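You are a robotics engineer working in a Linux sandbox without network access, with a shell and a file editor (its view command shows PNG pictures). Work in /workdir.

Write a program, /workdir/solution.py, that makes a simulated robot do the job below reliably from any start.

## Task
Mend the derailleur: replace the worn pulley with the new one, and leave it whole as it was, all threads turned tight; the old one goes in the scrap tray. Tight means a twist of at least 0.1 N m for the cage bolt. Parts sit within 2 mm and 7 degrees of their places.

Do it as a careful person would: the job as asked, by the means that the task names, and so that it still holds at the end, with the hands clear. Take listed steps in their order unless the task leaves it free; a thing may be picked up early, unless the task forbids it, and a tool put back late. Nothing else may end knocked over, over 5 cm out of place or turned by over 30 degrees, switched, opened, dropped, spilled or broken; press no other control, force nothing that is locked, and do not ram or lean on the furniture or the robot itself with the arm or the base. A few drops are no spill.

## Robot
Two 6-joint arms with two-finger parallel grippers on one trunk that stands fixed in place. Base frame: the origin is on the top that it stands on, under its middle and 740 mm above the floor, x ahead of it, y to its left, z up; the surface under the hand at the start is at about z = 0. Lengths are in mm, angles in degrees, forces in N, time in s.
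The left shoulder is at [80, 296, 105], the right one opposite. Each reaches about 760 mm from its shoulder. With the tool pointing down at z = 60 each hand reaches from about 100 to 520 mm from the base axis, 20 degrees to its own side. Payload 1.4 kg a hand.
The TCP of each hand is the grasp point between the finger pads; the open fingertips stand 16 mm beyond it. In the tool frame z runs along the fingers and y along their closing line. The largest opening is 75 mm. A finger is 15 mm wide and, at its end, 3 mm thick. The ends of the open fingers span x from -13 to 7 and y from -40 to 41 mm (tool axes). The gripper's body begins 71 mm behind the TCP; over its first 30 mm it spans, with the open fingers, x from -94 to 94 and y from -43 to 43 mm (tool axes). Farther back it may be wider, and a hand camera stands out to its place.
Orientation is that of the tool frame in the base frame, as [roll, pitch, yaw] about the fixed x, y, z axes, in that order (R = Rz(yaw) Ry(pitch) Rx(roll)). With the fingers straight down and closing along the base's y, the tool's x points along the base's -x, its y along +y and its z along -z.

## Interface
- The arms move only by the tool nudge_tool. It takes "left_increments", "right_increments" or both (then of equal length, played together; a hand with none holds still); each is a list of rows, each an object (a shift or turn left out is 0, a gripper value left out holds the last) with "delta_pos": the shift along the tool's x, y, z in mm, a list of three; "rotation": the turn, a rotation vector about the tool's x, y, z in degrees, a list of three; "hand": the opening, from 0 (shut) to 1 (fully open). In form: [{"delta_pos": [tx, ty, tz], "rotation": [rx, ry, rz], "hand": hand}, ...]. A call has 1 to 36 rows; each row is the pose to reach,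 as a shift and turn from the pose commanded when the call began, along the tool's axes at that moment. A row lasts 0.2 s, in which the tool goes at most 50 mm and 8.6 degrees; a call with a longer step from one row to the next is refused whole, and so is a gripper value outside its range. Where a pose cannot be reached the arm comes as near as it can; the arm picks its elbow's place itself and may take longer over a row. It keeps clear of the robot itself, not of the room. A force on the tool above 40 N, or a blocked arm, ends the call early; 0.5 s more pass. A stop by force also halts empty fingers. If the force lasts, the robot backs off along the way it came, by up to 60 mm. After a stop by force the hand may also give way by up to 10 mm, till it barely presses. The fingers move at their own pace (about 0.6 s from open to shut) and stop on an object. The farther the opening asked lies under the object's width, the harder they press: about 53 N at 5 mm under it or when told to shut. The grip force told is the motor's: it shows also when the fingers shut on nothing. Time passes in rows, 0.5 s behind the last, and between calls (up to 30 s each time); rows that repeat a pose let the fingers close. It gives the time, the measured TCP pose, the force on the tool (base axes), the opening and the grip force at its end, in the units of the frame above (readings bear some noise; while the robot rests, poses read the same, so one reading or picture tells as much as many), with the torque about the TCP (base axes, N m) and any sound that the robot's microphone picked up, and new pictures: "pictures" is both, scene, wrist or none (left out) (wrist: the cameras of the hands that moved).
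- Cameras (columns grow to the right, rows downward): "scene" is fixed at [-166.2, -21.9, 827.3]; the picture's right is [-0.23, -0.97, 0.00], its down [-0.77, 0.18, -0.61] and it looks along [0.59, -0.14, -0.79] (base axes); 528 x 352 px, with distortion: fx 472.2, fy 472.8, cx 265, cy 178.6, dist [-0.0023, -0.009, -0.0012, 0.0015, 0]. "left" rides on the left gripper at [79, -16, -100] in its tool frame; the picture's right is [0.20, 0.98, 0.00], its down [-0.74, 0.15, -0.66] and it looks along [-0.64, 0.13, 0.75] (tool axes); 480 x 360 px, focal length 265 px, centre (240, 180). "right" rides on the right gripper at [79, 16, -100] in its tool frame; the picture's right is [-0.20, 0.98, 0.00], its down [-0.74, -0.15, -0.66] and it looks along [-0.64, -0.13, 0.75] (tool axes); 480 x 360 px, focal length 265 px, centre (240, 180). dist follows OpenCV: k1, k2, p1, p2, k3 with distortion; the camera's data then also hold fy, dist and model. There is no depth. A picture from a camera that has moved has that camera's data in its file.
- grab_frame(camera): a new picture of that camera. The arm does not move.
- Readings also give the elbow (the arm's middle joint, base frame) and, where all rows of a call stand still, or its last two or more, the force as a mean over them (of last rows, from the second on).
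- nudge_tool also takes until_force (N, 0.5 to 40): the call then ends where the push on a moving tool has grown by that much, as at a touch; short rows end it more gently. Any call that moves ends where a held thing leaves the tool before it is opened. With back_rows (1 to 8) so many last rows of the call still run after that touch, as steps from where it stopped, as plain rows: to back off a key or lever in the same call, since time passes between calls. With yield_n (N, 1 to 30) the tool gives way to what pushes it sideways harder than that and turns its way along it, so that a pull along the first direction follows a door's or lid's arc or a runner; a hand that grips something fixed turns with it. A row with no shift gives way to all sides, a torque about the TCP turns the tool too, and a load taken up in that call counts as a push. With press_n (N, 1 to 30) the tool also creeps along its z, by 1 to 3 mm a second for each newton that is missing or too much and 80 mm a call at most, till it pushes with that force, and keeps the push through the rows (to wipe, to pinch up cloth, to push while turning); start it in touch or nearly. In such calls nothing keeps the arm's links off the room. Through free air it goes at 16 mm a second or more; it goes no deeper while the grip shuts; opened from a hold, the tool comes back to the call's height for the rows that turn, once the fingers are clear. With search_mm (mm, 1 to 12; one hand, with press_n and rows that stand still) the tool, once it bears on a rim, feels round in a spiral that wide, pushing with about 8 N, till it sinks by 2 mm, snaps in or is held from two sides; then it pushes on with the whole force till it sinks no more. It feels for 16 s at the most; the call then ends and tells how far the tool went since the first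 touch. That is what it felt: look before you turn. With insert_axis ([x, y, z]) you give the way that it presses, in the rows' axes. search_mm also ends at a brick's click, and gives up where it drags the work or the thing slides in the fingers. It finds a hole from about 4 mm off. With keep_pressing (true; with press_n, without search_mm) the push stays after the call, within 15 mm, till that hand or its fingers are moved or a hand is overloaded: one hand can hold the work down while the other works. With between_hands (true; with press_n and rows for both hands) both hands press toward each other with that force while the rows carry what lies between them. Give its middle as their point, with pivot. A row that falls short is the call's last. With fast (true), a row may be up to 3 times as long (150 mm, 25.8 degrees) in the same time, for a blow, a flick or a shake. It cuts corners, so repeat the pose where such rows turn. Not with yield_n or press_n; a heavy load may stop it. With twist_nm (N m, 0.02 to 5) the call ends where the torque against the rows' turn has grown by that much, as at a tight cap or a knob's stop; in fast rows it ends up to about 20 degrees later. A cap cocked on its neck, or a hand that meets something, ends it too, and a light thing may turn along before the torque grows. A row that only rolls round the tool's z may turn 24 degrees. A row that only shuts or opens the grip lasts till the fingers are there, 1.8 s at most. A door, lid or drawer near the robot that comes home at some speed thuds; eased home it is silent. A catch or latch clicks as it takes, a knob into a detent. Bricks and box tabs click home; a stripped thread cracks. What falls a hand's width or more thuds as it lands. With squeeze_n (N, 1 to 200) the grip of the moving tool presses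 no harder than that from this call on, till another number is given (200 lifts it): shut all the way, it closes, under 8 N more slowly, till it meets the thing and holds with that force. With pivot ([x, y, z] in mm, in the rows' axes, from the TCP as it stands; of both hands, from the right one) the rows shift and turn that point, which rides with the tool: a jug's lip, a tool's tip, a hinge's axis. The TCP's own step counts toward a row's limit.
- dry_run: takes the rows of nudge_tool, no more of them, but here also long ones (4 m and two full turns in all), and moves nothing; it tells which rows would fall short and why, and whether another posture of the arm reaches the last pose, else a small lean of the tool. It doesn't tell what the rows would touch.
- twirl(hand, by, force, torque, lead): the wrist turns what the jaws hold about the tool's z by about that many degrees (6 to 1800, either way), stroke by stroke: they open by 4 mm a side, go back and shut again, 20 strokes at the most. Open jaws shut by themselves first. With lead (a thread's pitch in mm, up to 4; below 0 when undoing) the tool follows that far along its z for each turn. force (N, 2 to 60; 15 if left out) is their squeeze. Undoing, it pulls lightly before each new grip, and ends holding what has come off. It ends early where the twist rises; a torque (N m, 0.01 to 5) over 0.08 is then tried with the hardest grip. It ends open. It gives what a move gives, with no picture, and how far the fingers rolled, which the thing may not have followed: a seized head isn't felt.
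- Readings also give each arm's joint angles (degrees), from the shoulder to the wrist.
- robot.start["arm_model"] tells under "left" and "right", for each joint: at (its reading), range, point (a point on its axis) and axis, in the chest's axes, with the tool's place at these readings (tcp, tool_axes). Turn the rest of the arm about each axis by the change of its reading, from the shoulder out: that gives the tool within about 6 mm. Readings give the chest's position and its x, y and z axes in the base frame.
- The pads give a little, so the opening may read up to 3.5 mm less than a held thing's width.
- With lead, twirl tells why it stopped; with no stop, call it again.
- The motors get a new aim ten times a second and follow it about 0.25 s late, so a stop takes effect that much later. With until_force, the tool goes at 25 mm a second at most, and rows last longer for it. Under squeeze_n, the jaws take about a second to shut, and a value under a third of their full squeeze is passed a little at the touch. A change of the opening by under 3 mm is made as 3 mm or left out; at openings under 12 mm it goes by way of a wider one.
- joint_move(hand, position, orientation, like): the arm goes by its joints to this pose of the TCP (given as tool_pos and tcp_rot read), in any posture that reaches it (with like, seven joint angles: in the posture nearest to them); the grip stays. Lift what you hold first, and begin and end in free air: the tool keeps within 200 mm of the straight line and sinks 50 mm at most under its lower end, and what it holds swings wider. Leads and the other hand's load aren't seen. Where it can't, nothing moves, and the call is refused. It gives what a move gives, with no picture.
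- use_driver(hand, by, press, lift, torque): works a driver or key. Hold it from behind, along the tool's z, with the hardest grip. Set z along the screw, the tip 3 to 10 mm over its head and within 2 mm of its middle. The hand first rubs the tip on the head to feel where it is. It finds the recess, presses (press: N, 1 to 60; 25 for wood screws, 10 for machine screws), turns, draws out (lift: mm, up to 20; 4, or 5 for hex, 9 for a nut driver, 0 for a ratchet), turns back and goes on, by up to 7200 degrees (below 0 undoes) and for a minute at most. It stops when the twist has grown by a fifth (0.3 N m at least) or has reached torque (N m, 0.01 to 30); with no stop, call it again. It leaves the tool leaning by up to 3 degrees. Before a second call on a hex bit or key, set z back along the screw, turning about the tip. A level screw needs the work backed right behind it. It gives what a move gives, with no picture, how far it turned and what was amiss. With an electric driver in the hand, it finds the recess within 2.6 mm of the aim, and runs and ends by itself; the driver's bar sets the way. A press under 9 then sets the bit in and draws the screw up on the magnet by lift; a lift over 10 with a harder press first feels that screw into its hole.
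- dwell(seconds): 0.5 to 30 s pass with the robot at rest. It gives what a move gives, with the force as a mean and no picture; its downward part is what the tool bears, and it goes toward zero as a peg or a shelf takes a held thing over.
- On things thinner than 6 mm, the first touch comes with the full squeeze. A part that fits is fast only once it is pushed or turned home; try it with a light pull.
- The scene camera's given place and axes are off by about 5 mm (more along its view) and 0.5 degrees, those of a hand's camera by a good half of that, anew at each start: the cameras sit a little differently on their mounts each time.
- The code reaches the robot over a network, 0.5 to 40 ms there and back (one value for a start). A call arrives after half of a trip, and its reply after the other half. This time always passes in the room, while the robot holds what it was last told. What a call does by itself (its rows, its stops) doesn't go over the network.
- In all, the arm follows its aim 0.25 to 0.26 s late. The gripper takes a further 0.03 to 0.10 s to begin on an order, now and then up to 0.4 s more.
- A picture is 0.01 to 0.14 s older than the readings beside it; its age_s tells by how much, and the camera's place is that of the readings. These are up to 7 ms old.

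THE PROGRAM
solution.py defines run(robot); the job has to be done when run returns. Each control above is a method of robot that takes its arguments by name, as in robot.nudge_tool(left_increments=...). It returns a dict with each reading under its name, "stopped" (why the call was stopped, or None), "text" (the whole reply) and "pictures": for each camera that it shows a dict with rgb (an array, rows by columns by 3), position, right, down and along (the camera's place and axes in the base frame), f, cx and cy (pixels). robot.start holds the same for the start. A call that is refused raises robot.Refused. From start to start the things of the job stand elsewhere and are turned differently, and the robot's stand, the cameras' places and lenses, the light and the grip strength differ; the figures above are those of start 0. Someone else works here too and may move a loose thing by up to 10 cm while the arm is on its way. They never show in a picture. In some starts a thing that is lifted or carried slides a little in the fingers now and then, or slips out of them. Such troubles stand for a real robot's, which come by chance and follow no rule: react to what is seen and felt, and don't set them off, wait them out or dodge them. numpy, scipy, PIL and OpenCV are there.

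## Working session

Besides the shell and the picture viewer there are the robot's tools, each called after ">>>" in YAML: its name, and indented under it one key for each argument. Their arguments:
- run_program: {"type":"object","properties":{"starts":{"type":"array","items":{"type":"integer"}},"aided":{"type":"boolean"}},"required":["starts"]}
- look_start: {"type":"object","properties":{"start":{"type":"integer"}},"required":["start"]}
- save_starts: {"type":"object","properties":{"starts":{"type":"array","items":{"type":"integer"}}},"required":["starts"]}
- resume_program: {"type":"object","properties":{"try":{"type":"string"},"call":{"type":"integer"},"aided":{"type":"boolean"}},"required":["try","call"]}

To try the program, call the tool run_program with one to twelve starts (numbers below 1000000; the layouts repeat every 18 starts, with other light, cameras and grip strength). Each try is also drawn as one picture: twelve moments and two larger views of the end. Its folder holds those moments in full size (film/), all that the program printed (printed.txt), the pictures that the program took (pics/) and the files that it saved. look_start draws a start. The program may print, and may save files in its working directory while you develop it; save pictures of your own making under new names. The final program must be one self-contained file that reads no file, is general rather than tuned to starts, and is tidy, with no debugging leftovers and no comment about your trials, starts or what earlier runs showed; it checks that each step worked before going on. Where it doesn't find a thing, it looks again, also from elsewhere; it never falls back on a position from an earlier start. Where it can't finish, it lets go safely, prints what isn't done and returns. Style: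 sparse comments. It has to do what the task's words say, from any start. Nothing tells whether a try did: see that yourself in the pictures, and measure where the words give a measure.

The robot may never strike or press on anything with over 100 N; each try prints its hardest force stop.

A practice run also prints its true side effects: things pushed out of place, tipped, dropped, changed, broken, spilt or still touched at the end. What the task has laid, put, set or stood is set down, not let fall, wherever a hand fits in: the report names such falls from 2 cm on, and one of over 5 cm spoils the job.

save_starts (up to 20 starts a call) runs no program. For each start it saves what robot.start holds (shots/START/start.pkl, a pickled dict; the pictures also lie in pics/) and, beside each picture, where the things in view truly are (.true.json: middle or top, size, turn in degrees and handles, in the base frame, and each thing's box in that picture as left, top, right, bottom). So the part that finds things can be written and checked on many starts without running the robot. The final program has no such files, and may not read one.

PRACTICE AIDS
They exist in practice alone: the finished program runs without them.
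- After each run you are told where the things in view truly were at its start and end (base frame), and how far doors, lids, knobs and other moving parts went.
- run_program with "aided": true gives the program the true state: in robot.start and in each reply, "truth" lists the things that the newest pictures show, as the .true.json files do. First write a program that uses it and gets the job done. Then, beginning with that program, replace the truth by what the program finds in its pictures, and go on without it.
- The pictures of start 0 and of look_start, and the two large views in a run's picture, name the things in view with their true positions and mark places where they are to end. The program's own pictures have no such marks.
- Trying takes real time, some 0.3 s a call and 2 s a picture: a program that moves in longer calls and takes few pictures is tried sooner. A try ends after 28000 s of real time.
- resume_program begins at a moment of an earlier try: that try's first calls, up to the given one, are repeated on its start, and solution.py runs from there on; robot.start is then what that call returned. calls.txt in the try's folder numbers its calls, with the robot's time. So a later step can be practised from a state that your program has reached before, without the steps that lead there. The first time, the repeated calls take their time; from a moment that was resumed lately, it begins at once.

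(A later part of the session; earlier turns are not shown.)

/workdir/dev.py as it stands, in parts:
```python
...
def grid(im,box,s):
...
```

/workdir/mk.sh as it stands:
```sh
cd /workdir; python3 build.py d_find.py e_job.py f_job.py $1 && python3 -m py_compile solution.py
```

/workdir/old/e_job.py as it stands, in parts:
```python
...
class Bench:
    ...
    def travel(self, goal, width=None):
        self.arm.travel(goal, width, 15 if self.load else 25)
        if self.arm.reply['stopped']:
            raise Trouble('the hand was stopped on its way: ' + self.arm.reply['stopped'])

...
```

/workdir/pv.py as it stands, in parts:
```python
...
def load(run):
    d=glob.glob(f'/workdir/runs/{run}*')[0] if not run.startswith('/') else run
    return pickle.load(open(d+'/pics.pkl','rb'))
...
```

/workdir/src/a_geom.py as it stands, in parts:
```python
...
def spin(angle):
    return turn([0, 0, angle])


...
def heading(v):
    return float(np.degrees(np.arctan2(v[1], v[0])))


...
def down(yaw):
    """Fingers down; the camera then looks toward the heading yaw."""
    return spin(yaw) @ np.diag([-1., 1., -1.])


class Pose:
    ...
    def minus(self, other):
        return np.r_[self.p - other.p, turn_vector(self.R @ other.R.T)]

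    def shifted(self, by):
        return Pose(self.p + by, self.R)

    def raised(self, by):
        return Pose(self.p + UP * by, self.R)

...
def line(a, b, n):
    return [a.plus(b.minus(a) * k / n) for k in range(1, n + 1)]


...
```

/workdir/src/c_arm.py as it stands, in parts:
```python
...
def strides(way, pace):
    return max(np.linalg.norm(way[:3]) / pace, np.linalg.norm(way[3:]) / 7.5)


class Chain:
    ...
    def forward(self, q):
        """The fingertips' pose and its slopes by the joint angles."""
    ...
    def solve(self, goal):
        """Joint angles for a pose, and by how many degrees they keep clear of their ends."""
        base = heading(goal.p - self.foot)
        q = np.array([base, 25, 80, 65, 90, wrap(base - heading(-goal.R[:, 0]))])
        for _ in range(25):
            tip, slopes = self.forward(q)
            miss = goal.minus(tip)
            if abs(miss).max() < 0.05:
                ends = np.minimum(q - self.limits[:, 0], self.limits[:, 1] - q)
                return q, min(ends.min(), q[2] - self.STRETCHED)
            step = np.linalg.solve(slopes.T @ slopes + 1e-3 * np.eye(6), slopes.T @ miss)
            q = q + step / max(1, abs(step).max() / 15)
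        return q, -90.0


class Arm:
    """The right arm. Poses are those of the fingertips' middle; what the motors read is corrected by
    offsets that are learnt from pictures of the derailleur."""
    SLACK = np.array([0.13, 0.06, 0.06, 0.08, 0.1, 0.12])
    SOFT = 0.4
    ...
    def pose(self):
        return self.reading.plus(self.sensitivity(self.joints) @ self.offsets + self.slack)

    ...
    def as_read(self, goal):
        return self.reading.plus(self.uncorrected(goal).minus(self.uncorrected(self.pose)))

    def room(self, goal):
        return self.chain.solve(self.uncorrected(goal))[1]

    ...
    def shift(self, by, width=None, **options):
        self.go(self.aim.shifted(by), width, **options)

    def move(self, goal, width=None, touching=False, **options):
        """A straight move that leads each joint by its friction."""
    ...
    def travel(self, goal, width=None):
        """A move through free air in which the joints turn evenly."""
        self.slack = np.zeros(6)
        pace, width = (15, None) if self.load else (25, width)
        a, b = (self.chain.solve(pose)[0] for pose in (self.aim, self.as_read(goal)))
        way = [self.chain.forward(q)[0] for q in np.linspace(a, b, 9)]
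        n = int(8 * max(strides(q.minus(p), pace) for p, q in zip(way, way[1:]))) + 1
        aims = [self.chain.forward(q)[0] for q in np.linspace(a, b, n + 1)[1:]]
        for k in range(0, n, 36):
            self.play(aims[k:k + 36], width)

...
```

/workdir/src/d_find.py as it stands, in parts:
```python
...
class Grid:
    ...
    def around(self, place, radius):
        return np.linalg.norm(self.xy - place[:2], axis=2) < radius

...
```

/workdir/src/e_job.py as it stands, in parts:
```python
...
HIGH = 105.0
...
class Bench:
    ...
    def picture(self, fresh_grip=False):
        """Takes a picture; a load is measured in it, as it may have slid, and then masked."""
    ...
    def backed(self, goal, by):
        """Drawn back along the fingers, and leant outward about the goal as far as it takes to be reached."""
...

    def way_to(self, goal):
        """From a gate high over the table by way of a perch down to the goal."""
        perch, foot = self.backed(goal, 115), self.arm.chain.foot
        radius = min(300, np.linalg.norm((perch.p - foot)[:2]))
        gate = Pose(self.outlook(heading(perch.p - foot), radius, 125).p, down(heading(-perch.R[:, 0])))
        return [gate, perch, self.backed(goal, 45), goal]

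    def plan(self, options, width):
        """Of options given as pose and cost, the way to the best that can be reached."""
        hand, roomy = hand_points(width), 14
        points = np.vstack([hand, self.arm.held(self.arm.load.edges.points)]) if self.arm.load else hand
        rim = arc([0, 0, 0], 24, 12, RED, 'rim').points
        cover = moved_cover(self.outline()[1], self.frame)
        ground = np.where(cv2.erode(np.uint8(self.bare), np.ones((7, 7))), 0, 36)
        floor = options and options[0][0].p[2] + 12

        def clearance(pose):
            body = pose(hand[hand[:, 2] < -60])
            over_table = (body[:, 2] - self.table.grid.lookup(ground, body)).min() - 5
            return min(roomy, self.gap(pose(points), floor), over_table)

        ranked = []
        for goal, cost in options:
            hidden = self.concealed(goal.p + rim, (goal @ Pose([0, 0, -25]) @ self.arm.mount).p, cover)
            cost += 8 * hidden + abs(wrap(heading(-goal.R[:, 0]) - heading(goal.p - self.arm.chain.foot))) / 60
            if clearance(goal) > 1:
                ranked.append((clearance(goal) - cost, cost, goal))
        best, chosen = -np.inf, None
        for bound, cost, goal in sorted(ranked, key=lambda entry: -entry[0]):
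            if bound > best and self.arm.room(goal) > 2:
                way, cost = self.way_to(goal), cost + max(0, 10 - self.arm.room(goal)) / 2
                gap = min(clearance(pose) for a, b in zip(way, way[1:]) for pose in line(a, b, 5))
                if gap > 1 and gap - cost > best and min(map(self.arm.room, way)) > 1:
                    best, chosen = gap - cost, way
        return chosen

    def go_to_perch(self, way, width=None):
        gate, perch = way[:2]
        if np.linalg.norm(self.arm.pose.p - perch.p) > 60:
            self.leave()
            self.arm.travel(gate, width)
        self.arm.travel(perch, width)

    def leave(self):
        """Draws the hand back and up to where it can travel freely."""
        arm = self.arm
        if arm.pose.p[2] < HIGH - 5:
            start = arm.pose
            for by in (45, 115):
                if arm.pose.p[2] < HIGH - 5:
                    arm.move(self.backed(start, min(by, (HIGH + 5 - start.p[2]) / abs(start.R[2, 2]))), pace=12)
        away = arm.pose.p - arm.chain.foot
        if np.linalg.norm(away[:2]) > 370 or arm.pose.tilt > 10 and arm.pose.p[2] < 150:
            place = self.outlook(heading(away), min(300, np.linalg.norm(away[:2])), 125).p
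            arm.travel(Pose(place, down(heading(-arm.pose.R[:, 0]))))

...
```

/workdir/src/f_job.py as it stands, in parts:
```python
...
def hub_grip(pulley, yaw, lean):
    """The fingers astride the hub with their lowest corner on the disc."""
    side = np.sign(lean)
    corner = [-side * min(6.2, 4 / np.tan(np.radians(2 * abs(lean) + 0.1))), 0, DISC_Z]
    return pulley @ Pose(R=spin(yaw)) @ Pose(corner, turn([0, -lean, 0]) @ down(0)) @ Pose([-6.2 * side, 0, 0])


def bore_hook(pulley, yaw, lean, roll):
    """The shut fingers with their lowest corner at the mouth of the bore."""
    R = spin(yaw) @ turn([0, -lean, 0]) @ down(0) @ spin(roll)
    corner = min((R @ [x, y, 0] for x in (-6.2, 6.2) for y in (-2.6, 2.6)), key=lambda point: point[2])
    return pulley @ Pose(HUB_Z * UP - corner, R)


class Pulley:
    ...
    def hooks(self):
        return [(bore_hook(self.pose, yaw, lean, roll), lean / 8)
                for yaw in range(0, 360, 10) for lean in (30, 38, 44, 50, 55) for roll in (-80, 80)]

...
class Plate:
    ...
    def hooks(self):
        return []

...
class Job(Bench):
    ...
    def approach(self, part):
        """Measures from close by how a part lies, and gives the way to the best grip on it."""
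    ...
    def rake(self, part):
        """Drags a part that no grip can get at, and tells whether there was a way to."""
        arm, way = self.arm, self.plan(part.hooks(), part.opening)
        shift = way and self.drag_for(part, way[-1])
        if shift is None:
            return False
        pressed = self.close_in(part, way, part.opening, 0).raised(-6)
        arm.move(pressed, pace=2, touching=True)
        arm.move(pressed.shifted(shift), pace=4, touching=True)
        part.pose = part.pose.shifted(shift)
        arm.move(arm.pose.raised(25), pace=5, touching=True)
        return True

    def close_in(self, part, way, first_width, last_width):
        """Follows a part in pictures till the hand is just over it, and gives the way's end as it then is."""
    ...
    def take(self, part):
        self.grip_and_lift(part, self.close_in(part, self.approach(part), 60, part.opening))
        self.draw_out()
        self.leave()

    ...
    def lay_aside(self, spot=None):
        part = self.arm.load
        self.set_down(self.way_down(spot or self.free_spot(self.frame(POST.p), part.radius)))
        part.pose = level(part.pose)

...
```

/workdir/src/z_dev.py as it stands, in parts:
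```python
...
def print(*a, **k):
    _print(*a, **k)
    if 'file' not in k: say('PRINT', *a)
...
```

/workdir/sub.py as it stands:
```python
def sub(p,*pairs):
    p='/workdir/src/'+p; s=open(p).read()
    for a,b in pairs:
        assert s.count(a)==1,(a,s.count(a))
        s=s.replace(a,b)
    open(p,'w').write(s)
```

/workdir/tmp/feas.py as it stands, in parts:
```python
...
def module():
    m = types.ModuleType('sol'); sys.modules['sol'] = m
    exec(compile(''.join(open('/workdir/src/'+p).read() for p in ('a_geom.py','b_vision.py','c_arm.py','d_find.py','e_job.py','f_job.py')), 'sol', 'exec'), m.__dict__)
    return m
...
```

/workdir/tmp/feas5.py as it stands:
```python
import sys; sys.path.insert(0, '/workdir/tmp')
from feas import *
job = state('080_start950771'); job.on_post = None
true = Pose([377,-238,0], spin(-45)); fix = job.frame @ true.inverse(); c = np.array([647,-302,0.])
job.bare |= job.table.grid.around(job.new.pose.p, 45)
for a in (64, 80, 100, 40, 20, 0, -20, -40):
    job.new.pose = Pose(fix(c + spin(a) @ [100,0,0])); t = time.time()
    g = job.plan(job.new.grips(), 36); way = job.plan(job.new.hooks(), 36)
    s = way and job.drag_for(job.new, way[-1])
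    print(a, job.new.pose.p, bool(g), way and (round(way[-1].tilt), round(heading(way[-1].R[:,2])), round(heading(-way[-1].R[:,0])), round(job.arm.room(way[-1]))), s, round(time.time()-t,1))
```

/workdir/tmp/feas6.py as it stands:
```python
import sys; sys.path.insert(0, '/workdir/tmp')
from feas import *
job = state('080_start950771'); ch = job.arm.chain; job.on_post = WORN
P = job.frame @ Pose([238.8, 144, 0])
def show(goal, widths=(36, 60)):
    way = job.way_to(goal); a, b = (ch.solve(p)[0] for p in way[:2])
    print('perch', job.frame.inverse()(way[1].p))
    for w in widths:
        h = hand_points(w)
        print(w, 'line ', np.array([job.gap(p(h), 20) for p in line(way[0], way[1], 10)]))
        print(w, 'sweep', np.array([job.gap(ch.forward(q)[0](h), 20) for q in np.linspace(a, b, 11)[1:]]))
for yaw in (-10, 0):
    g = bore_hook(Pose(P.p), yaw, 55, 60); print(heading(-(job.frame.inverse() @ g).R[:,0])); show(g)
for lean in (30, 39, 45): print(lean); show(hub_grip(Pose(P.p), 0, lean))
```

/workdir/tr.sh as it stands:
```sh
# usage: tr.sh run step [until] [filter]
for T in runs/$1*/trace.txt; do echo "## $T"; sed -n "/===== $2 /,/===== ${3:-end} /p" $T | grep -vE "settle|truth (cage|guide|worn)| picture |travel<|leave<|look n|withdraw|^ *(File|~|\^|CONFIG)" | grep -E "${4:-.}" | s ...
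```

```bash
cd /workdir && python3 - <<'E'
from sub import sub
sub('c_arm.py',
('''        return q, -90.0

''', '''        return q, -90.0

    def sweep(self, start, goal, n):
        """Poses on the way on which the joints turn evenly."""
        return [self.forward(q)[0] for q in np.linspace(self.solve(start)[0], self.solve(goal)[0], n + 1)[1:]]

'''),
('''        a, b = (self.chain.solve(pose)[0] for pose in (self.aim, self.as_read(goal)))
        way = [self.chain.forward(q)[0] for q in np.linspace(a, b, 9)]
        n = int(8 * max(strides(q.minus(p), pace) for p, q in zip(way, way[1:]))) + 1
        aims = [self.chain.forward(q)[0] for q in np.linspace(a, b, n + 1)[1:]]
''', '''        end = self.as_read(goal)
        way = [self.aim] + self.chain.sweep(self.aim, end, 8)
        n = int(8 * max(strides(q.minus(p), pace) for p, q in zip(way, way[1:]))) + 1
        aims = self.chain.sweep(self.aim, end, n)
'''),
('''        """A move through free air in which the joints turn evenly."""
''', '''        """A move through free air."""
'''))
sub('e_job.py',
("        perch, foot = self.backed(goal, 115), self.arm.chain.foot\n",
 "        perch, foot = self.backed(goal, max(115, (HIGH - goal.p[2]) / abs(goal.R[2, 2]))), self.arm.chain.foot\n"),
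('''                gap = min(clearance(pose) for a, b in zip(way, way[1:]) for pose in line(a, b, 5))
''', '''                poses = self.arm.chain.sweep(*way[:2], 8) + line(*way[1:3], 5) + line(*way[2:], 5)
                gap = min(map(clearance, poses))
'''),
("        if np.linalg.norm(self.arm.pose.p - perch.p) > 60:\n",
 "        if np.linalg.norm(perch.minus(self.arm.pose) * [1, 1, 1, 1.5, 1.5, 1]) > 70:\n"),
("            for by in (45, 115):\n", "            for by in (45, 170):\n"))
sub('f_job.py',
("for lean in (30, 38, 44, 50, 55) for roll in (-80, 80)]", "for lean in (38, 44, 50, 55) for roll in (-70, -45, 45, 70)]"),
("lean, roll), lean / 8)", "lean, roll), lean / 8 + abs(roll) / 15)"),
(".raised(-6)\n        arm.move(pressed", ".raised(-12)\n        arm.move(pressed"))
E
python3 tmp/feas6.py | tail -n 20; python3 tmp/feas5.py; sed -n '/def leave/,/def free_spot/p' src/e_job.py
```

```text
60 line  [49.  42.3 34.9 28.8 24.  19.4 18.  21.3 23.9 24.8]
60 sweep [40.  31.9 15.5  6.8  1.2  7.8 13.8 16.7 20.2 24.8]
30
perch [199.8 106.  109.3]
36 line  [47.1 45.2 43.3 41.4 39.5 41.  59.5 73.4 84.8 75.9]
36 sweep [46.  43.2 40.7 38.4 36.3 45.2 61.2 74.3 83.6 75.8]
60 line  [47.1 45.2 43.3 41.4 39.5 42.9 61.  73.4 84.8 75.9]
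60 sweep [46.  43.2 40.7 38.4 37.7 47.  61.2 75.6 83.6 75.8]
39
perch [186.8  93.4 105. ]
36 line  [46.6 44.1 41.7 39.3 36.8 37.4 46.6 59.4 60.7 48.7]
36 sweep [41.6 35.2 30.  25.9 25.4 34.  47.5 58.1 55.8 48.7]
60 line  [46.6 44.1 41.7 39.3 36.8 37.4 47.7 60.9 60.7 48.7]
60 sweep [41.6 35.2 30.  26.  26.  36.1 47.5 58.1 55.8 48.7]
45
perch [174.6  81.5 105. ]
36 line  [46.5 44.  41.5 39.  36.5 34.  40.1 52.4 46.9 33.2]
36 sweep [39.5 31.5 25.1 20.3 19.9 26.9 39.5 48.3 40.1 33.2]
60 line  [46.5 44.  41.5 39.  36.5 36.1 42.1 54.  46.9 33.2]
60 sweep [39.5 31.5 25.1 20.3 20.2 29.3 41.5 48.3 40.1 33.2]
64 [ 687.8 -207.1    0. ] False (55, 40, -38, 15) [-47.  -37.3   0. ] 2.4
80 [ 661.2 -198.8    0. ] False None None 0.5
100 [ 626.4 -199.3    0. ] False None None 0.5
40 [ 720.9 -232.2    0. ] False (55, 30, -30, 4) [-56.1 -21.4   0. ] 14.7
20 [ 738.6 -262.1    0. ] False (55, 20, -40, 3) [-59.9  -3.4   0. ] 18.2
0 [ 745.1 -296.2    0. ] False (55, 10, -50, 7) [-95.   -0.5   0. ] 15.0
-20 [ 739.6 -330.5    0. ] False (50, -10, -67, 7) [-94.9   4.2   0. ] 7.3
-40 [ 722.6 -360.8    0. ] False (44, 0, 75, 11) [-129.5   11.9    0. ] 5.1
    def leave(self):
        """Draws the hand back and up to where it can travel freely."""
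        arm = self.arm
        if arm.pose.p[2] < HIGH - 5:
            start = arm.pose
            for by in (45, 170):
                if arm.pose.p[2] < HIGH - 5:
                    arm.move(self.backed(start, min(by, (HIGH + 5 - start.p[2]) / abs(start.R[2, 2]))), pace=12)
        away = arm.pose.p - arm.chain.foot
        if np.linalg.norm(away[:2]) > 370 or arm.pose.tilt > 10 and arm.pose.p[2] < 150:
            place = self.outlook(heading(away), min(300, np.linalg.norm(away[:2])), 125).p
            arm.travel(Pose(place, down(heading(-arm.pose.R[:, 0]))))

    def free_spot(self, near, radius):
```

```bash
cd /workdir && python3 - <<'E'
from sub import sub
sub('e_job.py',
('''    def way_to(self, goal):
        """From a gate high over the table by way of a perch down to the goal."""
        perch, foot = self.backed(goal, max(115, (HIGH - goal.p[2]) / abs(goal.R[2, 2]))), self.arm.chain.foot
        radius = min(300, np.linalg.norm((perch.p - foot)[:2]))
        gate = Pose(self.outlook(heading(perch.p - foot), radius, 125).p, down(heading(-perch.R[:, 0])))
        return [gate, perch, self.backed(goal, 45), goal]
''', '''    def gate(self, perch):
        """Where the hand swings out from to a perch; the fingers dip on the way, the more so the more it leans."""
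        away, lean = (perch.p - self.arm.chain.foot)[:2], max(0, perch.tilt - 35)
        outlook = self.outlook(heading(away), min(300, np.linalg.norm(away)), 125 + 2 * lean, lean)
        return outlook @ Pose(R=spin(heading(away) - heading(-perch.R[:, 0])))

    def way_to(self, goal):
        perch = self.backed(goal, max(115, (HIGH - goal.p[2]) / abs(goal.R[2, 2])))
        return [self.gate(perch), perch, self.backed(goal, 45), goal]
'''),
('''        away = arm.pose.p - arm.chain.foot
        if np.linalg.norm(away[:2]) > 370 or arm.pose.tilt > 10 and arm.pose.p[2] < 150:
            place = self.outlook(heading(away), min(300, np.linalg.norm(away[:2])), 125).p
            arm.travel(Pose(place, down(heading(-arm.pose.R[:, 0]))))
''', '''        if np.linalg.norm((arm.pose.p - arm.chain.foot)[:2]) > 370 or arm.pose.tilt > 10 and arm.pose.p[2] < 150:
            arm.travel(self.gate(arm.pose))
'''))
E
python3 tmp/feas6.py ; python3 tmp/feas5.py; cat >> tmp/feas6.py <<'E'
p = job.way_to(hub_grip(Pose(P.p), 20, 30))[1]; g = job.gate(p); print(heading(-p.R[:,0]), heading(-g.R[:,0]), g.tilt, g.p)
p = job.way_to(bore_hook(Pose(P.p), 0, 55, 70))[1]; g = job.gate(p); print(heading(-p.R[:,0]), heading(-g.R[:,0]), g.tilt, g.p, job.arm.room(g))
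E
python3 tmp/feas6.py | tail -n 2
```

```text
-37.447675801231334
perch [137.4  70.1 105. ]
36 line  [74.4 67.1 59.9 52.8 45.8 38.8 31.8 27.9 28.4 30.3]
36 sweep [70.7 60.6 51.4 42.9 35.4 28.8 26.  28.6 30.8 30.3]
60 line  [69.7 61.9 54.2 46.6 39.  31.6 24.3 20.  20.9 21.8]
60 sweep [66.1 55.4 45.6 36.7 28.7 21.7 18.5 20.8 22.6 21.8]
-27.447675801231334
perch [151.8  53.6 105. ]
36 line  [74.3 67.1 59.9 52.8 45.8 38.8 31.8 28.  32.3 30.3]
36 sweep [71.1 61.4 52.4 44.1 36.6 29.9 27.1 29.4 31.2 30.3]
60 line  [69.8 62.  54.3 46.7 39.2 31.7 24.4 22.7 26.3 24.8]
60 sweep [66.6 56.3 46.8 38.  30.  22.9 21.1 24.5 25.2 24.8]
30
perch [199.8 106.  109.3]
36 line  [47.1 45.2 43.3 41.4 39.5 41.  59.5 73.4 84.8 75.9]
36 sweep [46.  43.2 40.7 38.4 36.3 45.2 61.2 74.3 83.6 75.8]
60 line  [47.1 45.2 43.3 41.4 39.5 42.9 61.  73.4 84.8 75.9]
60 sweep [46.  43.2 40.7 38.4 37.7 47.  61.2 75.6 83.6 75.8]
39
perch [186.8  93.4 105. ]
36 line  [53.4 50.2 47.  43.8 40.6 40.5 48.7 59.1 60.5 48.7]
36 sweep [49.7 43.7 38.5 34.1 30.6 34.3 49.3 61.8 57.  48.7]
60 line  [53.3 50.2 47.  43.8 40.6 40.5 48.7 60.6 60.5 48.7]
60 sweep [49.7 43.7 38.5 34.1 30.6 36.5 51.  61.8 57.  48.7]
45
perch [174.6  81.5 105. ]
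36 line  [63.5 59.1 54.7 50.4 46.  41.7 40.3 52.2 46.3 33.2]
36 sweep [59.7 52.4 45.9 40.3 35.6 34.7 42.4 50.7 42.6 33.2]
60 line  [63.5 59.1 54.7 50.4 46.  41.7 42.3 53.8 46.3 33.2]
60 sweep [59.7 52.4 45.9 40.3 35.6 34.7 42.4 50.7 42.6 33.2]
64 [ 687.8 -207.1    0. ] False (55, 40, -38, 15) [-47.  -37.3   0. ] 2.2
80 [ 661.2 -198.8    0. ] False None None 0.5
100 [ 626.4 -199.3    0. ] False None None 0.5
40 [ 720.9 -232.2    0. ] False (55, 30, -30, 4) [-56.1 -21.4   0. ] 14.3
20 [ 738.6 -262.1    0. ] False (55, 20, -40, 3) [-59.9  -3.4   0. ] 18.2
0 [ 745.1 -296.2    0. ] False (55, 10, -50, 7) [-95.   -0.5   0. ] 14.9
-20 [ 739.6 -330.5    0. ] False (50, -10, -67, 7) [-94.9   4.2   0. ] 7.2
-40 [ 722.6 -360.8    0. ] False (44, 0, 75, 11) [-129.5   11.9    0. ] 5.0
19.999999999999996 20.0 8.537736462515939e-07 [ 359.8 -310.8  125. ]
-78.20802297837035 -78.93836986128392 20.000000000000032 [ 360.  -303.6  165. ] 21.301166182368874
```

```bash
cd /workdir && cat > config.py <<'E'
skip = (1, 2, 3, 4)
last = 5
def go(job, g):
    np, Pose, spin, say = g['np'], g['Pose'], g['spin'], g['print']
    new = job.new
    if not hasattr(job, 'todo'):
        job.todo = [(0, 100), (40, 100), (-25, 100), (60, 100), (20, 85)]; job.home = None; job.pushed = False
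    while job.todo:
        if not job.pushed:
            if job.arm.load: job.lay_aside(Pose([*job.home[:2], 0]))
            job.approach(new)
            if job.home is None: job.home = new.pose.p.copy()
            job.bare |= job.table.grid.around(new.pose.p, 45)
            a, r = job.todo[0]; shift = job.home + spin(a) @ [r, 0, 0] - new.pose.p; shift[2] = 0
            options = [(h, c) for h, c in new.hooks() if job.arm.room(h.shifted(shift)) > 0 and job.gap(h.shifted(shift)(g['hand_points'](0)), 20) > 0]
            way = job.plan(options, 20)
            if not way: say('no push', a, r); job.todo.pop(0); continue
            pressed = job.close_in(new, way, 20, 0).raised(-12)
            job.arm.move(pressed, pace=2, touching=True); job.arm.move(pressed.shifted(shift), pace=4, touching=True)
            job.arm.move(job.arm.pose.raised(25), pace=5, touching=True); job.leave(); job.pushed = True
            job.arm.picture(); say('pushed', a, r, g['STATE']['calls'])
        job.take(new); say('taken at', new.pose.p.round(), round(job.arm.held.tilt), g['STATE']['calls'])
        job.todo.pop(0); job.pushed = False
    if job.arm.load: job.lay_aside(Pose([*job.home[:2], 0]))
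instead = {5: go}
E
sh mk.sh z_dev.py
```

```text
(no output)
```

>>> run_program:
  starts: [11,12,47,48]
  aided: true

```text
start 11: the program ran to its end; ended at 686 s after 439 calls; force stops 0; side effects: none; picture: runs/085_start11/film.png
truly, at the start (base frame, mm): guide pulley middle [377.0, -238.0, 67.0], turned -45.0 degrees; new pulley middle [647.0, -302.0, 5.0], turned -53.0 degrees; cage plate middle [402.0, -263.0, 80.0], turned -45.0 degrees; cage bolt middle [376.0, -238.0, 75.0], turned -45.0 degrees; cage bolt middle [427.0, -288.0, 75.0], turned -45.0 degrees; worn pulley middle [427.0, -289.0, 67.0], turned -45.0 degrees; scrap tray top [260.0, -65.0, 4.0], turned -45.0 degrees; derailleur parts board middle [592.0, -471.0, 26.0], turned -21.0 degrees; scrap tray middle [260.0, -65.0, 13.0], turned -45.0 degrees; hex driver middle [672.0, -459.0, 84.0], turned -21.0 degrees; derailleur leaflet middle [564.0, 9.0, 133.0], turned -51.0 degrees
truly, at the end (base frame, mm): guide pulley middle [377.0, -238.0, 67.0], turned -45.0 degrees; cage plate middle [402.0, -263.0, 80.0], turned -45.0 degrees; worn pulley middle [427.0, -289.0, 67.0], turned -45.0 degrees; scrap tray top [260.0, -65.0, 4.0], turned -45.0 degrees; scrap tray middle [260.0, -65.0, 13.0], turned -45.0 degrees; derailleur leaflet middle [564.0, 9.0, 133.0], turned -51.0 degrees; derailleur parts board middle [592.0, -471.0, 26.0], turned -21.0 degrees
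pushed 0 100 57
Setback: the new pulley wasn't gripped well.
taken at [ 691. -306.    2.] 42 117
pushed 40 100 150
taken at [ 609. -247.    2.] 31 206
pushed -25 100 242
taken at [ 693. -312.    2.] 42 271
pushed 60 100 309
taken at [ 683. -257.    2.] 42 338
pushed 20 85 373
taken at [ 672. -258.    1.] 39 428
ran through

start 12: the program ran to its end; ended at 1434 s after 1044 calls; force stops 0; side effects: none; picture: runs/085_start12/film.png
truly, at the start (base frame, mm): guide pulley middle [341.0, -203.0, 67.0], turned -45.0 degrees; new pulley middle [647.0, -268.0, 5.0], turned -127.0 degrees; cage plate middle [366.0, -228.0, 80.0], turned -45.0 degrees; cage bolt middle [392.0, -253.0, 75.0], turned -45.0 degrees; worn pulley middle [392.0, -254.0, 67.0], turned -45.0 degrees; scrap tray top [225.0, -30.0, 4.0], turned -45.0 degrees; derailleur parts board middle [556.0, -418.0, 26.0], turned -65.0 degrees; scrap tray middle [225.0, -30.0, 13.0], turned -45.0 degrees; derailleur leaflet middle [567.0, 35.0, 133.0], turned -44.0 degrees
truly, at the end (base frame, mm): guide pulley middle [341.0, -203.0, 67.0], turned -45.0 degrees; new pulley middle [698.0, -188.0, 5.0], turned -132.0 degrees; cage plate middle [366.0, -228.0, 80.0], turned -45.0 degrees; worn pulley middle [392.0, -254.0, 67.0], turned -45.0 degrees; scrap tray top [225.0, -30.0, 4.0], turned -45.0 degrees; scrap tray middle [225.0, -30.0, 13.0], turned -45.0 degrees; derailleur leaflet middle [567.0, 35.0, 133.0], turned -44.0 degrees; derailleur parts board middle [556.0, -418.0, 26.0], turned -65.0 degrees; hex driver middle [621.0, -465.0, 84.0], turned -65.0 degrees
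pushed 0 100 57
taken at [ 690. -260.    3.] 35 86
pushed 40 100 122
taken at [ 652. -210.    4.] 30 177
pushed -25 100 214
taken at [ 709. -277.    2.] 42 245
pushed 60 100 281
Setback: the hand can't get at the new pulley.
Setback: the hand can't get at the new pulley.
Setback: the hand can't get at the new pulley.
Setback: the hand can't get at the new pulley.
Setback: the hand can't get at the new pulley.
Setback: the hand can't get at the new pulley.
Setback: the hand can't get at the new pulley.
FAILED in fitting the new pulley call 1043 Trouble('gave up')

start 47: the program ran to its end; ended at 638 s after 394 calls; force stops 0; side effects: none; picture: runs/085_start47/film.png
truly, at the start (base frame, mm): guide pulley middle [377.0, -238.0, 67.0], turned -45.0 degrees; new pulley middle [647.0, -302.0, 5.0], turned -53.0 degrees; cage plate middle [402.0, -263.0, 80.0], turned -45.0 degrees; cage bolt middle [376.0, -238.0, 75.0], turned -45.0 degrees; cage bolt middle [427.0, -288.0, 75.0], turned -45.0 degrees; worn pulley middle [427.0, -289.0, 67.0], turned -45.0 degrees; scrap tray top [260.0, -65.0, 4.0], turned -45.0 degrees; derailleur parts board middle [592.0, -471.0, 26.0], turned -21.0 degrees; scrap tray middle [260.0, -65.0, 13.0], turned -45.0 degrees; derailleur leaflet middle [564.0, 9.0, 133.0], turned -51.0 degrees
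truly, at the end (base frame, mm): guide pulley middle [377.0, -238.0, 67.0], turned -45.0 degrees; new pulley middle [691.0, -367.0, 5.0], turned 115.0 degrees; cage plate middle [402.0, -263.0, 80.0], turned -45.0 degrees; cage bolt middle [376.0, -238.0, 75.0], turned -45.0 degrees; worn pulley middle [427.0, -289.0, 67.0], turned -45.0 degrees; scrap tray top [260.0, -65.0, 4.0], turned -45.0 degrees; scrap tray middle [260.0, -65.0, 13.0], turned -45.0 degrees; derailleur leaflet middle [564.0, 9.0, 133.0], turned -51.0 degrees; derailleur parts board middle [592.0, -471.0, 26.0], turned -21.0 degrees
pushed 0 100 56
taken at [ 688. -298.    2.] 42 109
pushed 40 100 142
taken at [ 648. -243.    1.] 35 198
pushed -25 100 235
Setback: the new pulley isn't where it was.
Setback: the new pulley isn't where it was.
Setback: the new pulley isn't where it was.
Setback: the new pulley isn't where it was.
Setback: the new pulley wasn't gripped well.
taken at [ 686. -317.    2.] 42 364
Setback: the new pulley isn't where it was.
no push 60 100
no push 20 85
ran through

start 48: the program ran to its end; ended at 570 s after 359 calls; force stops 0; side effects: none; picture: runs/085_start48/film.png
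truly, at the start (base frame, mm): guide pulley middle [341.0, -203.0, 67.0], turned -45.0 degrees; new pulley middle [647.0, -268.0, 5.0], turned -127.0 degrees; cage plate middle [366.0, -228.0, 80.0], turned -45.0 degrees; cage bolt middle [392.0, -253.0, 75.0], turned -45.0 degrees; worn pulley middle [392.0, -254.0, 67.0], turned -45.0 degrees; scrap tray top [225.0, -30.0, 4.0], turned -45.0 degrees; derailleur parts board middle [556.0, -418.0, 26.0], turned -65.0 degrees; hex driver middle [621.0, -465.0, 84.0], turned -65.0 degrees; scrap tray middle [225.0, -30.0, 13.0], turned -45.0 degrees; derailleur leaflet middle [567.0, 35.0, 133.0], turned -44.0 degrees
truly, at the end (base frame, mm): guide pulley middle [341.0, -203.0, 67.0], turned -45.0 degrees; new pulley middle [649.0, -267.0, 5.0], turned -153.0 degrees; cage plate middle [366.0, -228.0, 80.0], turned -45.0 degrees; worn pulley middle [392.0, -254.0, 67.0], turned -45.0 degrees; scrap tray top [225.0, -30.0, 4.0], turned -45.0 degrees; scrap tray middle [225.0, -30.0, 13.0], turned -45.0 degrees; derailleur leaflet middle [570.0, 38.0, 133.0], turned -43.0 degrees; derailleur parts board middle [556.0, -418.0, 26.0], turned -65.0 degrees; hex driver middle [621.0, -465.0, 84.0], turned -65.0 degrees
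no push 0 100
Setback: the new pulley isn't where it was.
Setback: the new pulley isn't where it was.
pushed 40 100 122
taken at [ 654. -198.    3.] 31 150
pushed -25 100 188
taken at [ 707. -277.    2.] 42 218
pushed 60 100 256
taken at [ 680. -234.    3.] 36 284
pushed 20 85 320
taken at [ 686. -254.    3.] 36 348
ran through
```

```bash
cd /workdir && echo 47; sh tr.sh 085_start47 5 | grep -v " spots\|fit_part new None" | awk '/pushed -25/{f=1} f' | grep -v "plan None" | cut -c1-170 | sed -n '1,62p'; echo 48;  sh tr.sh 085_start48 5 | grep -v " spots\|fit_part new None" | grep -v "plan None" | cut -c1-170 | sed -n '1,45p'; python3 - <<'E'
import pickle
L = pickle.load(open('/workdir/runs/085_start48/pics.pkl','rb'))['pics']; last=None
for e in L:
    for t in e['truth'] or []:
        if 'leaflet' in t['name'] and 'centre' in t and t['centre']!=last: last=t['centre']; print(e['call'], e['who'], last)
E
```

```text
47
PRINT pushed -25 100 235
 plan [247.7 151.3 11.1] axis [-28.6 -19. ] yaw 34.3
 fit_part n 46 1.0 new [289.8 176.9 -0.1] axis [0.2 -0.2] yaw 43.7
 plan [293.5 179.3 11. ] axis [-36. -23.1] yaw 33.7
240 394s move<close_in<take 6 [267.6 159.9 40. 24.8 -37.1 33.4] F [-4.5, -0.2, -0.7] w 60.2 g 0.0 
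 fit_part n 40 0.87 new [289. 175.3 1.1] axis [-0.6 -0.5] yaw 43.7
243 396s move<close_in<take 3 [292.6 175.8 22.4 25.3 -38.1 33.7] F [-2.6, -0.6, -0.5] w 35.8 g 0.0 
 fit_part n 18 0.39 new None
PRINT Setback: the new pulley isn't where it was.
248 399s fingers<get_clear 3 [291.6 177.2 23.3 25.2 -37.8 33.9] F [-0.8, -0.2, -0.1] w 35.8 g 0.1 
 plan [292.5 177.7 12.2] axis [-36.6 -23.5] yaw 33.7
 fit_part n 46 1.0 new [290.3 176.7 -1. ] axis [0. 0.2] yaw 43.2
 plan [294. 179.1 10.1] axis [-36.3 -22.8] yaw 33.2
257 419s move<close_in<take 7 [267.1 161.8 40.4 24.2 -37.6 33. ] F [-2.9, -0.6, 0.1] w 59.8 g 0.1 
 fit_part n 38 0.83 new [290.6 174. 1.7] axis [-0.6 -0.4] yaw 43.3
262 422s move<close_in<take 3 [294.1 173.9 24.5 25.4 -38.1 33.5] F [-3.5, -0.1, -0.1] w 35.8 g 0.0 
 fit_part n 20 0.43 new None
PRINT Setback: the new pulley isn't where it was.
267 426s fingers<get_clear 3 [292.3 175. 21. 24.8 -37.7 33.5] F [-0.2, -0.2, -0.7] w 35.8 g 0.0 
 plan [293.7 177. 12.7] axis [-31.5 -29.3] yaw 43.4
 fit_part n 50 1.0 new [289.7 175.9 -0.1] axis [-0.1 0.3] yaw 75.8
 plan [293.3 178.4 11. ] axis [-35. -24.5] yaw 35.8
276 446s move<close_in<take 6 [265.7 158.3 43.7 26. -36.4 35.8] F [-1.7, -0.2, 0.8] w 59.8 g 0.0 
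 fit_part n 39 0.85 new [290.2 173.7 1.5] axis [-0.7 -0.4] yaw 76.1
281 449s move<close_in<take 3 [295. 175. 24.4 27. -37. 35.7] F [-5.8, 0.7, -0.5] w 35.8 g 0.0 
 fit_part n 18 0.42 new None
PRINT Setback: the new pulley isn't where it was.
286 453s fingers<get_clear 3 [292.3 174.2 20.1 26.7 -36.7 36.1] F [0.4, 0.3, 0.0] w 35.8 g 0.0 
 plan [293.6 176.2 12.6] axis [-35.5 -24.9] yaw 36.1
 fit_part n 50 1.0 new [289.8 176.1 -0.4] axis [-0.1 0.4] yaw 42.9
 plan [292.4 179.6 10.6] axis [-25.3 -34.3] yaw 52.9
295 473s move<close_in<take 6 [270. 153.1 40.1 35.9 -27.1 52.9] F [-4.6, -0.2, -1.2] w 59.8 g 0.0 
 fit_part n 38 0.76 new [288.6 175. 1.9] axis [-0.4 -0.5] yaw 43.9
300 476s move<close_in<take 3 [292.7 177.8 26.6 36.8 -27. 54. ] F [-5.7, -0.5, -2.1] w 35.7 g 0.0 
 fit_part n 19 0.37 new None
PRINT Setback: the new pulley isn't where it was.
305 480s fingers<get_clear 3 [289.7 177.5 23.2 36.4 -26.7 53.9] F [-0.7, -0.3, 0.1] w 35.7 g 0.0 
 plan [292.2 177.3 13. ] axis [-36.3 -23.6] yaw 33.7
 fit_part n 46 1.0 new [291.1 175.1 -0.9] axis [-0. -0.] yaw 43.4
 plan [294.3 178.2 10.1] axis [-30.9 -29.1] yaw 43.4
314 500s move<close_in<take 7 [271.1 155.9 42.5 30.7 -32.6 43.4] F [-2.1, 0.5, 0.4] w 59.7 g 0.0 
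 fit_part n 42 0.84 new [289.3 173.6 1. ] axis [-0.5 -0.2] yaw 43.3
316 501s move<close_in<take 3 [291.9 176.7 26.6 31.4 -33.4 43.6] F [-3.0, 0.9, 0.1] w 35.7 g 0.0 
 fit_part n 13 0.43 new None
321 505s move<close_in<take 1 [292. 177.2 15.4 31.3 -33.2 43.4] F [4.5, 0.3, 0.0] w 35.7 g 0.0 
 truth new pulley [285.7 172.5 5. ] -149.0 0
327 510s move<grip_and_lift<take 7 [297.1 182. 14.2 32.5 -34.7 43.6] F [1.6, 0.1, 1.4] w 35.7 g 0.0 
328 510s shift<grip_and_lift<take 1 [296.8 181.9 14.1 32.5 -34.6 43.6] F [-1.5, -0.2, 1.7] w 35.7 g 0.0 
329 512s fingers<grip_and_lift<take 3 [294.1 180.1 13.4 31.7 -33.8 43.8] F [-1.6, 0.8, 0.4] w 0.0 g 0.0 
330 514s fingers<grip_and_lift<take 3 [294.5 180.1 12.6 32. -33.8 43.7] F [0.9, 0.1, -0.4] w 36.0 g 0.1 
PRINT Setback: the new pulley wasn't gripped well.
331 515s fingers<get_clear 3 [294.5 180. 12.6 32. -33.8 43.7] F [0.1, 0.3, 0.9] w 36.0 g 0.5 
 plan [292.9 175.9 12. ] axis [-36.7 -23. ] yaw 33.4
 truth new pulley [277.2 159.8 5. ] 150.0 0
 fit_part n 46 1.0 new [282.2 163.3 0.7] axis [-0.3 0.1] yaw 47.1
 plan [285. 166.4 11.5] axis [-27.1 -29.4] yaw 47.1
340 535s move<close_in<take 6 [263.8 143.8 44.5 30.7 -28.4 47.2] F [2.5, -1.2, -0.3] w 60.0 g 0.1 
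 fit_part n 44 0.88 new [279.4 160.9 1.6] axis [-0.3 -0.1] yaw 47.5
344 538s move<close_in<take 3 [284. 165.1 24.6 30.7 -28.9 47.2] F [-5.4, 0.1, -0.7] w 35.8 g 0.0 
 fit_part n 39 0.78 new [279.2 160.5 1.8] axis [-0.8 -0.5] yaw 47.2
349 541s move<close_in<take 1 [281.2 163.4 17.7 31.1 -29. 46.9] F [2.0, -0.4, 0.5] w 35.8 g 0.1 
 fit_part n 6 0.3 new None
48
## runs/085_start48/trace.txt
===== 5 fitting the new pulley after call 30 20
 plan [257.3 167.7 15.1] axis [-20.6 -20.8] yaw 45.2
 fit_part n 50 1.0 new [263.7 173. 1.5] axis [0.2 0.2] yaw 65.6
 plan [265.9 175.2 11.2] axis [-20.5 -20.9] yaw 45.6
PRINT no push 0 100
 plan [265.9 175.2 11.2] axis [-20.5 -20.9] yaw 45.6
 fit_part n 50 1.0 new [264.6 172.2 1.2] axis [0.3 0.2] yaw 65.5
 plan [266.7 174.4 10.9] axis [-20.5 -20.9] yaw 45.5
 plan [269.2 174.4 16.2] axis [-23.2 -34.9] yaw 1.2
37 58s move<close_in 6 [252.2 149. 50. 34.3 -27.6 1.5] F [-2.0, 0.1, 0.2] w 19.6 g 0.0 
 truth new pulley [176.8 175.4 5. ] -127.0 0
 fit_part n 0 0.0 new None
PRINT Setback: the new pulley isn't where it was.
42 61s fingers<get_clear 3 [251.7 148.5 48. 34.1 -27.9 1.2] F [-0.9, 0.5, 0.1] w 19.6 g 0.1 
 plan [266.7 174.4 10.9] axis [-20.5 -20.9] yaw 45.5
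 fit_part n 17 0.74 new None
 fit_part n 24 0.48 new None
 fit_part n 22 0.44 new None
 fit_part n 24 0.48 new None
 fit_part n 23 0.46 new None
 fit_part n 22 0.44 new None
 plan [167.5 167.9 12. ] axis [0. 0.] yaw -54.8
 fit_part n 57 1.0 new [182.1 183.8 13.7] axis [-1.3 -1.3] yaw 65.2
 plan [182.7 184.7 22.5] axis [-11.3 -16.3] yaw 55.2
 plan [186.7 186. 28.7] axis [-23.4 -34.8] yaw 0.9
88 139s move<close_in 5 [169.5 160.8 59.9 34. -28. 1.1] F [-0.8, 0.8, 0.1] w 19.6 g 0.0 
 fit_part n 5 0.1 new None
PRINT Setback: the new pulley isn't where it was.
91 140s fingers<get_clear 3 [169.1 160.9 60.2 34. -28. 1.1] F [0.0, -0.1, 0.3] w 19.6 g 0.1 
 plan [182.7 184.7 22.5] axis [-11.3 -16.3] yaw 55.2
 fit_part n 50 1.0 new [177.8 177.1 1.9] axis [-0.2 0.2] yaw 65.0
 plan [178.4 178. 10.7] axis [-11.3 -16.3] yaw 55.0
 plan [183.6 178. 15.7] axis [-17.1 -39. ] yaw -10.3
101 167s move<close_in 6 [172.1 151. 48.3 39. -20.5 -10.5] F [-1.5, 0.0, -0.6] w 19.6 g 0.1 
 fit_part n 51 1.0 new [177.8 176.5 0.9] axis [0.1 0. ] yaw 65.3
106 171s move<close_in 3 [184.7 178.7 30.2 39.5 -20.3 -10.2] F [-2.7, 0.0, -0.6] w 0.0 g 41.8 
 fit_part n 49 1.0 new [177.8 176.4 0.7] axis [-0. -0.] yaw 65.2
111 174s move<close_in 1 [183.2 175.8 18.7 38.8 -20. -10. ] F [0.6, 0.0, 1.3] w 0.0 g 42.5 
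 fit_part n 39 0.97 new [177.9 176.3 1. ] axis [0. 0.] yaw 65.0
116 179s move 11 [186.7 180.3 11.7 40.1 -21.5 -10.8] F [0.0, -0.1, 3.0] w 0.0 g 42.0 
117 186s move 34 [278.1 273.6 5.2 39.4 -20.6 -10.2] F [-3.2, -0.4, -0.1] w 0.0 g 42.4 
118 188s move 6 [280. 273.4 31.2 39.1 -21.1 -10.5] F [5.0, 0.3, 1.0] w 0.0 g 42.4 
119 190s move<leave 4 [266.7 245.3 64.7 39. -21.3 -10.6] F [4.1, 0.1, 0.2] w 0.0 g 41.9 
120 191s move<leave 6 [243.9 202.2 104. 38.6 -20.6 -10.4] F [4.7, -0.7, 0.8] w 0.0 g 42.7 
4 picture<find_derailleur<find_parts [567.0, 35.0, 133.0]
122  [568.0, 36.0, 133.0]
146 picture<grip_and_lift<take [570.0, 38.0, 133.0]
```

```bash
cd /workdir && grep -n "leaflet" runs/085_start*/trace.txt | cut -c1-150; awk '$1>=120 && $1<=150' runs/085_start48/trace.txt | cut -c1-180; python3 - <<'E'
import pickle
L = pickle.load(open('/workdir/runs/085_start48/pics.pkl','rb'))['pics']
import cv2, numpy as np
ims=[]
for e in L:
    if 120 <= e['call'] <= 150:
        t=[t for t in e['truth'] or [] if 'leaflet' in t['name'] and 'centre' in t]; print(e['call'], t and (t[0]['centre'], t[0]['yaw'], t[0]['size']))
        im=e['rgb'][:,:,::-1].copy(); cv2.putText(im,str(e['call']),(5,20),0,.6,(0,255,255),2); ims.append(im)
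ims=(ims+[ims[0]*0]*6)[:6]
cv2.imwrite('/workdir/tmp/m.png', np.vstack([np.hstack(ims[:3]),np.hstack(ims[3:])]))
E
```

```text
runs/085_start11/trace.txt:50:      leaflet [-55.9 214.9   0. ] axis [0. 0.] yaw -7.8
runs/085_start12/trace.txt:50:      leaflet [ -5.3 232.3   0. ] axis [0. 0.] yaw 1.3
runs/085_start47/trace.txt:50:      leaflet [-61.5 214.9   0. ] axis [0. 0.] yaw -7.8
runs/085_start48/trace.txt:50:      leaflet [ -5.3 232.3   0. ] axis [0. 0.] yaw 1.2
120 191s move<leave 6 [243.9 202.2 104.   38.6 -20.6 -10.4] F [4.7, -0.7, 0.8] Mz 0.01 w 0.0 g 42.7  
121 195s travel<leave 14 [ 55.7 -38.6 141.4   7.5  -5.4 -10.4] F [0.3, 0.4, -1.3] Mz -0.01 w 0.0 g 42.3  
122 picture 40 
123 198s travel<approach<take 9 [ 39.9 -30.4 124.7   0.5   0.2  54.9] F [1.9, -0.8, -0.3] Mz -0.02 w 60.4 g 0.1  
124 201s travel<approach<take 10 [156.2 144.  118.1  16.6 -11.4  55.3] F [-4.1, -0.7, -1.5] Mz -0.01 w 60.4 g 0.1  
125 picture 41 picture<approach<take
126 203s travel<close_in<take 4 [200.2 165.9 112.1  29.1  -7.8  74.9] F [2.8, -0.2, 1.9] Mz -0.02 w 60.4 g 0.1  
127 205s move<close_in<take 5 [210.5 199.   49.9  29.1  -7.8  75. ] F [-1.6, -0.1, -0.9] Mz 0.0 w 60.4 g 0.1  
128 picture 42 picture<close_in<take
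129 206s move<close_in<take 3 [219.  220.5  23.7  29.5  -8.4  74.2] F [5.8, -0.3, 1.0] Mz 0.02 w 36.4 g 0.1  
130 207s move<settle<close_in<take 1 [213.1 218.9  19.3  28.6  -8.1  74.5] F [0.8, 0.4, -0.1] Mz 0.0 w 36.4 g 0.3  
131 208s move<settle<close_in<take 1 [218.4 222.5  31.1  30.1  -9.   74.9] F [5.3, -0.2, 1.2] Mz -0.06 w 36.4 g 0.1  
132 209s move<settle<close_in<take 1 [213.3 216.5  13.6  28.4  -7.5  74.3] F [-4.9, -1.0, -0.7] Mz 0.0 w 36.4 g 0.1  
133 picture 43 picture<close_in<take
134 210s move<close_in<take 1 [219.7 223.7  24.7  30.3  -9.   74.8] F [6.2, 1.4, 0.8] Mz 0.0 w 36.4 g 0.2  
135 210s move<settle<close_in<take 1 [217.4 219.3  15.9  29.1  -8.2  74.5] F [-1.6, 0.6, 0.4] Mz 0.01 w 36.4 g 0.1  
136 211s move<settle<close_in<take 1 [218.8 220.5  18.7  29.6  -8.4  74.1] F [2.0, 0.9, 0.7] Mz -0.01 w 36.4 g 0.0  
137 212s move<settle<close_in<take 1 [217.6 219.   16.3  29.2  -8.2  74.2] F [1.6, 0.1, -0.1] Mz 0.01 w 36.4 g 0.1  
138 picture 44 picture<close_in<take
139 213s move<settle<grip_and_lift<take 1 [219.5 220.4  21.4  29.8  -8.5  74.3] F [-3.1, 0.5, 0.0] Mz -0.02 w 36.4 g 0.0  
140 213s move<settle<grip_and_lift<take 1 [218.5 218.6  13.4  29.   -8.2  74.5] F [-5.5, 0.6, -0.8] Mz -0.02 w 36.4 g 0.0  
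141 214s move<settle<grip_and_lift<take 1 [220.2 219.7  20.9  29.5  -8.7  74.5] F [2.7, 0.3, -0.7] Mz 0.02 w 36.4 g 0.1  
142 216s move<grip_and_lift<take 7 [219.6 219.9  12.4  29.9  -8.4  74.8] F [-3.6, 0.0, -0.7] Mz -0.02 w 36.4 g 0.1  
143 217s shift<grip_and_lift<take 1 [219.3 220.4  13.8  29.8  -8.4  74.8] F [1.0, 0.7, 0.3] Mz -0.01 w 36.4 g 0.1  
144 219s fingers<grip_and_lift<take 3 [219.8 220.3  13.1  29.6  -8.3  74.7] F [-1.8, -0.8, -0.3] Mz 0.01 w 20.7 g 32.4  
145 222s shift<grip_and_lift<take 12 [218.7 219.6  34.6  29.5  -8.3  74.7] F [-2.7, -0.2, -2.5] Mz 0.0 w 20.7 g 33.2  
146 picture 45 picture<grip_and_lift<take
147 223s move<draw_out<take 3 [224.8 218.5  42.9  29.9  -8.3  75.1] F [-3.7, 0.4, -0.8] Mz -0.01 w 20.7 g 32.8  
148 225s move<leave<take 5 [216.5 193.9  82.7  33.2 -10.4  76.3] F [4.1, 0.8, 0.9] Mz 0.0 w 20.7 g 32.8  
149 226s move<leave<take 3 [212.9 180.9 107.   30.1  -8.2  75.1] F [-4.9, -0.4, -2.8] Mz 0.04 w 20.7 g 32.6  
150 231s travel<leave<take 21 [ 52.9 -37.7 125.8   0.1   0.1  75. ] F [1.8, -0.2, 0.8] Mz 0.0 w 20.7 g 33.1  
122 ([568.0, 36.0, 133.0], -44.0, [420.0, 193.0, 265.0])
125 ([568.0, 36.0, 133.0], -44.0, [420.0, 193.0, 265.0])
128 ([568.0, 36.0, 133.0], -44.0, [420.0, 193.0, 265.0])
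133 ([568.0, 36.0, 133.0], -44.0, [420.0, 193.0, 265.0])
138 ([568.0, 36.0, 133.0], -44.0, [420.0, 193.0, 265.0])
146 ([570.0, 38.0, 133.0], -43.0, [420.0, 193.0, 265.0])
```

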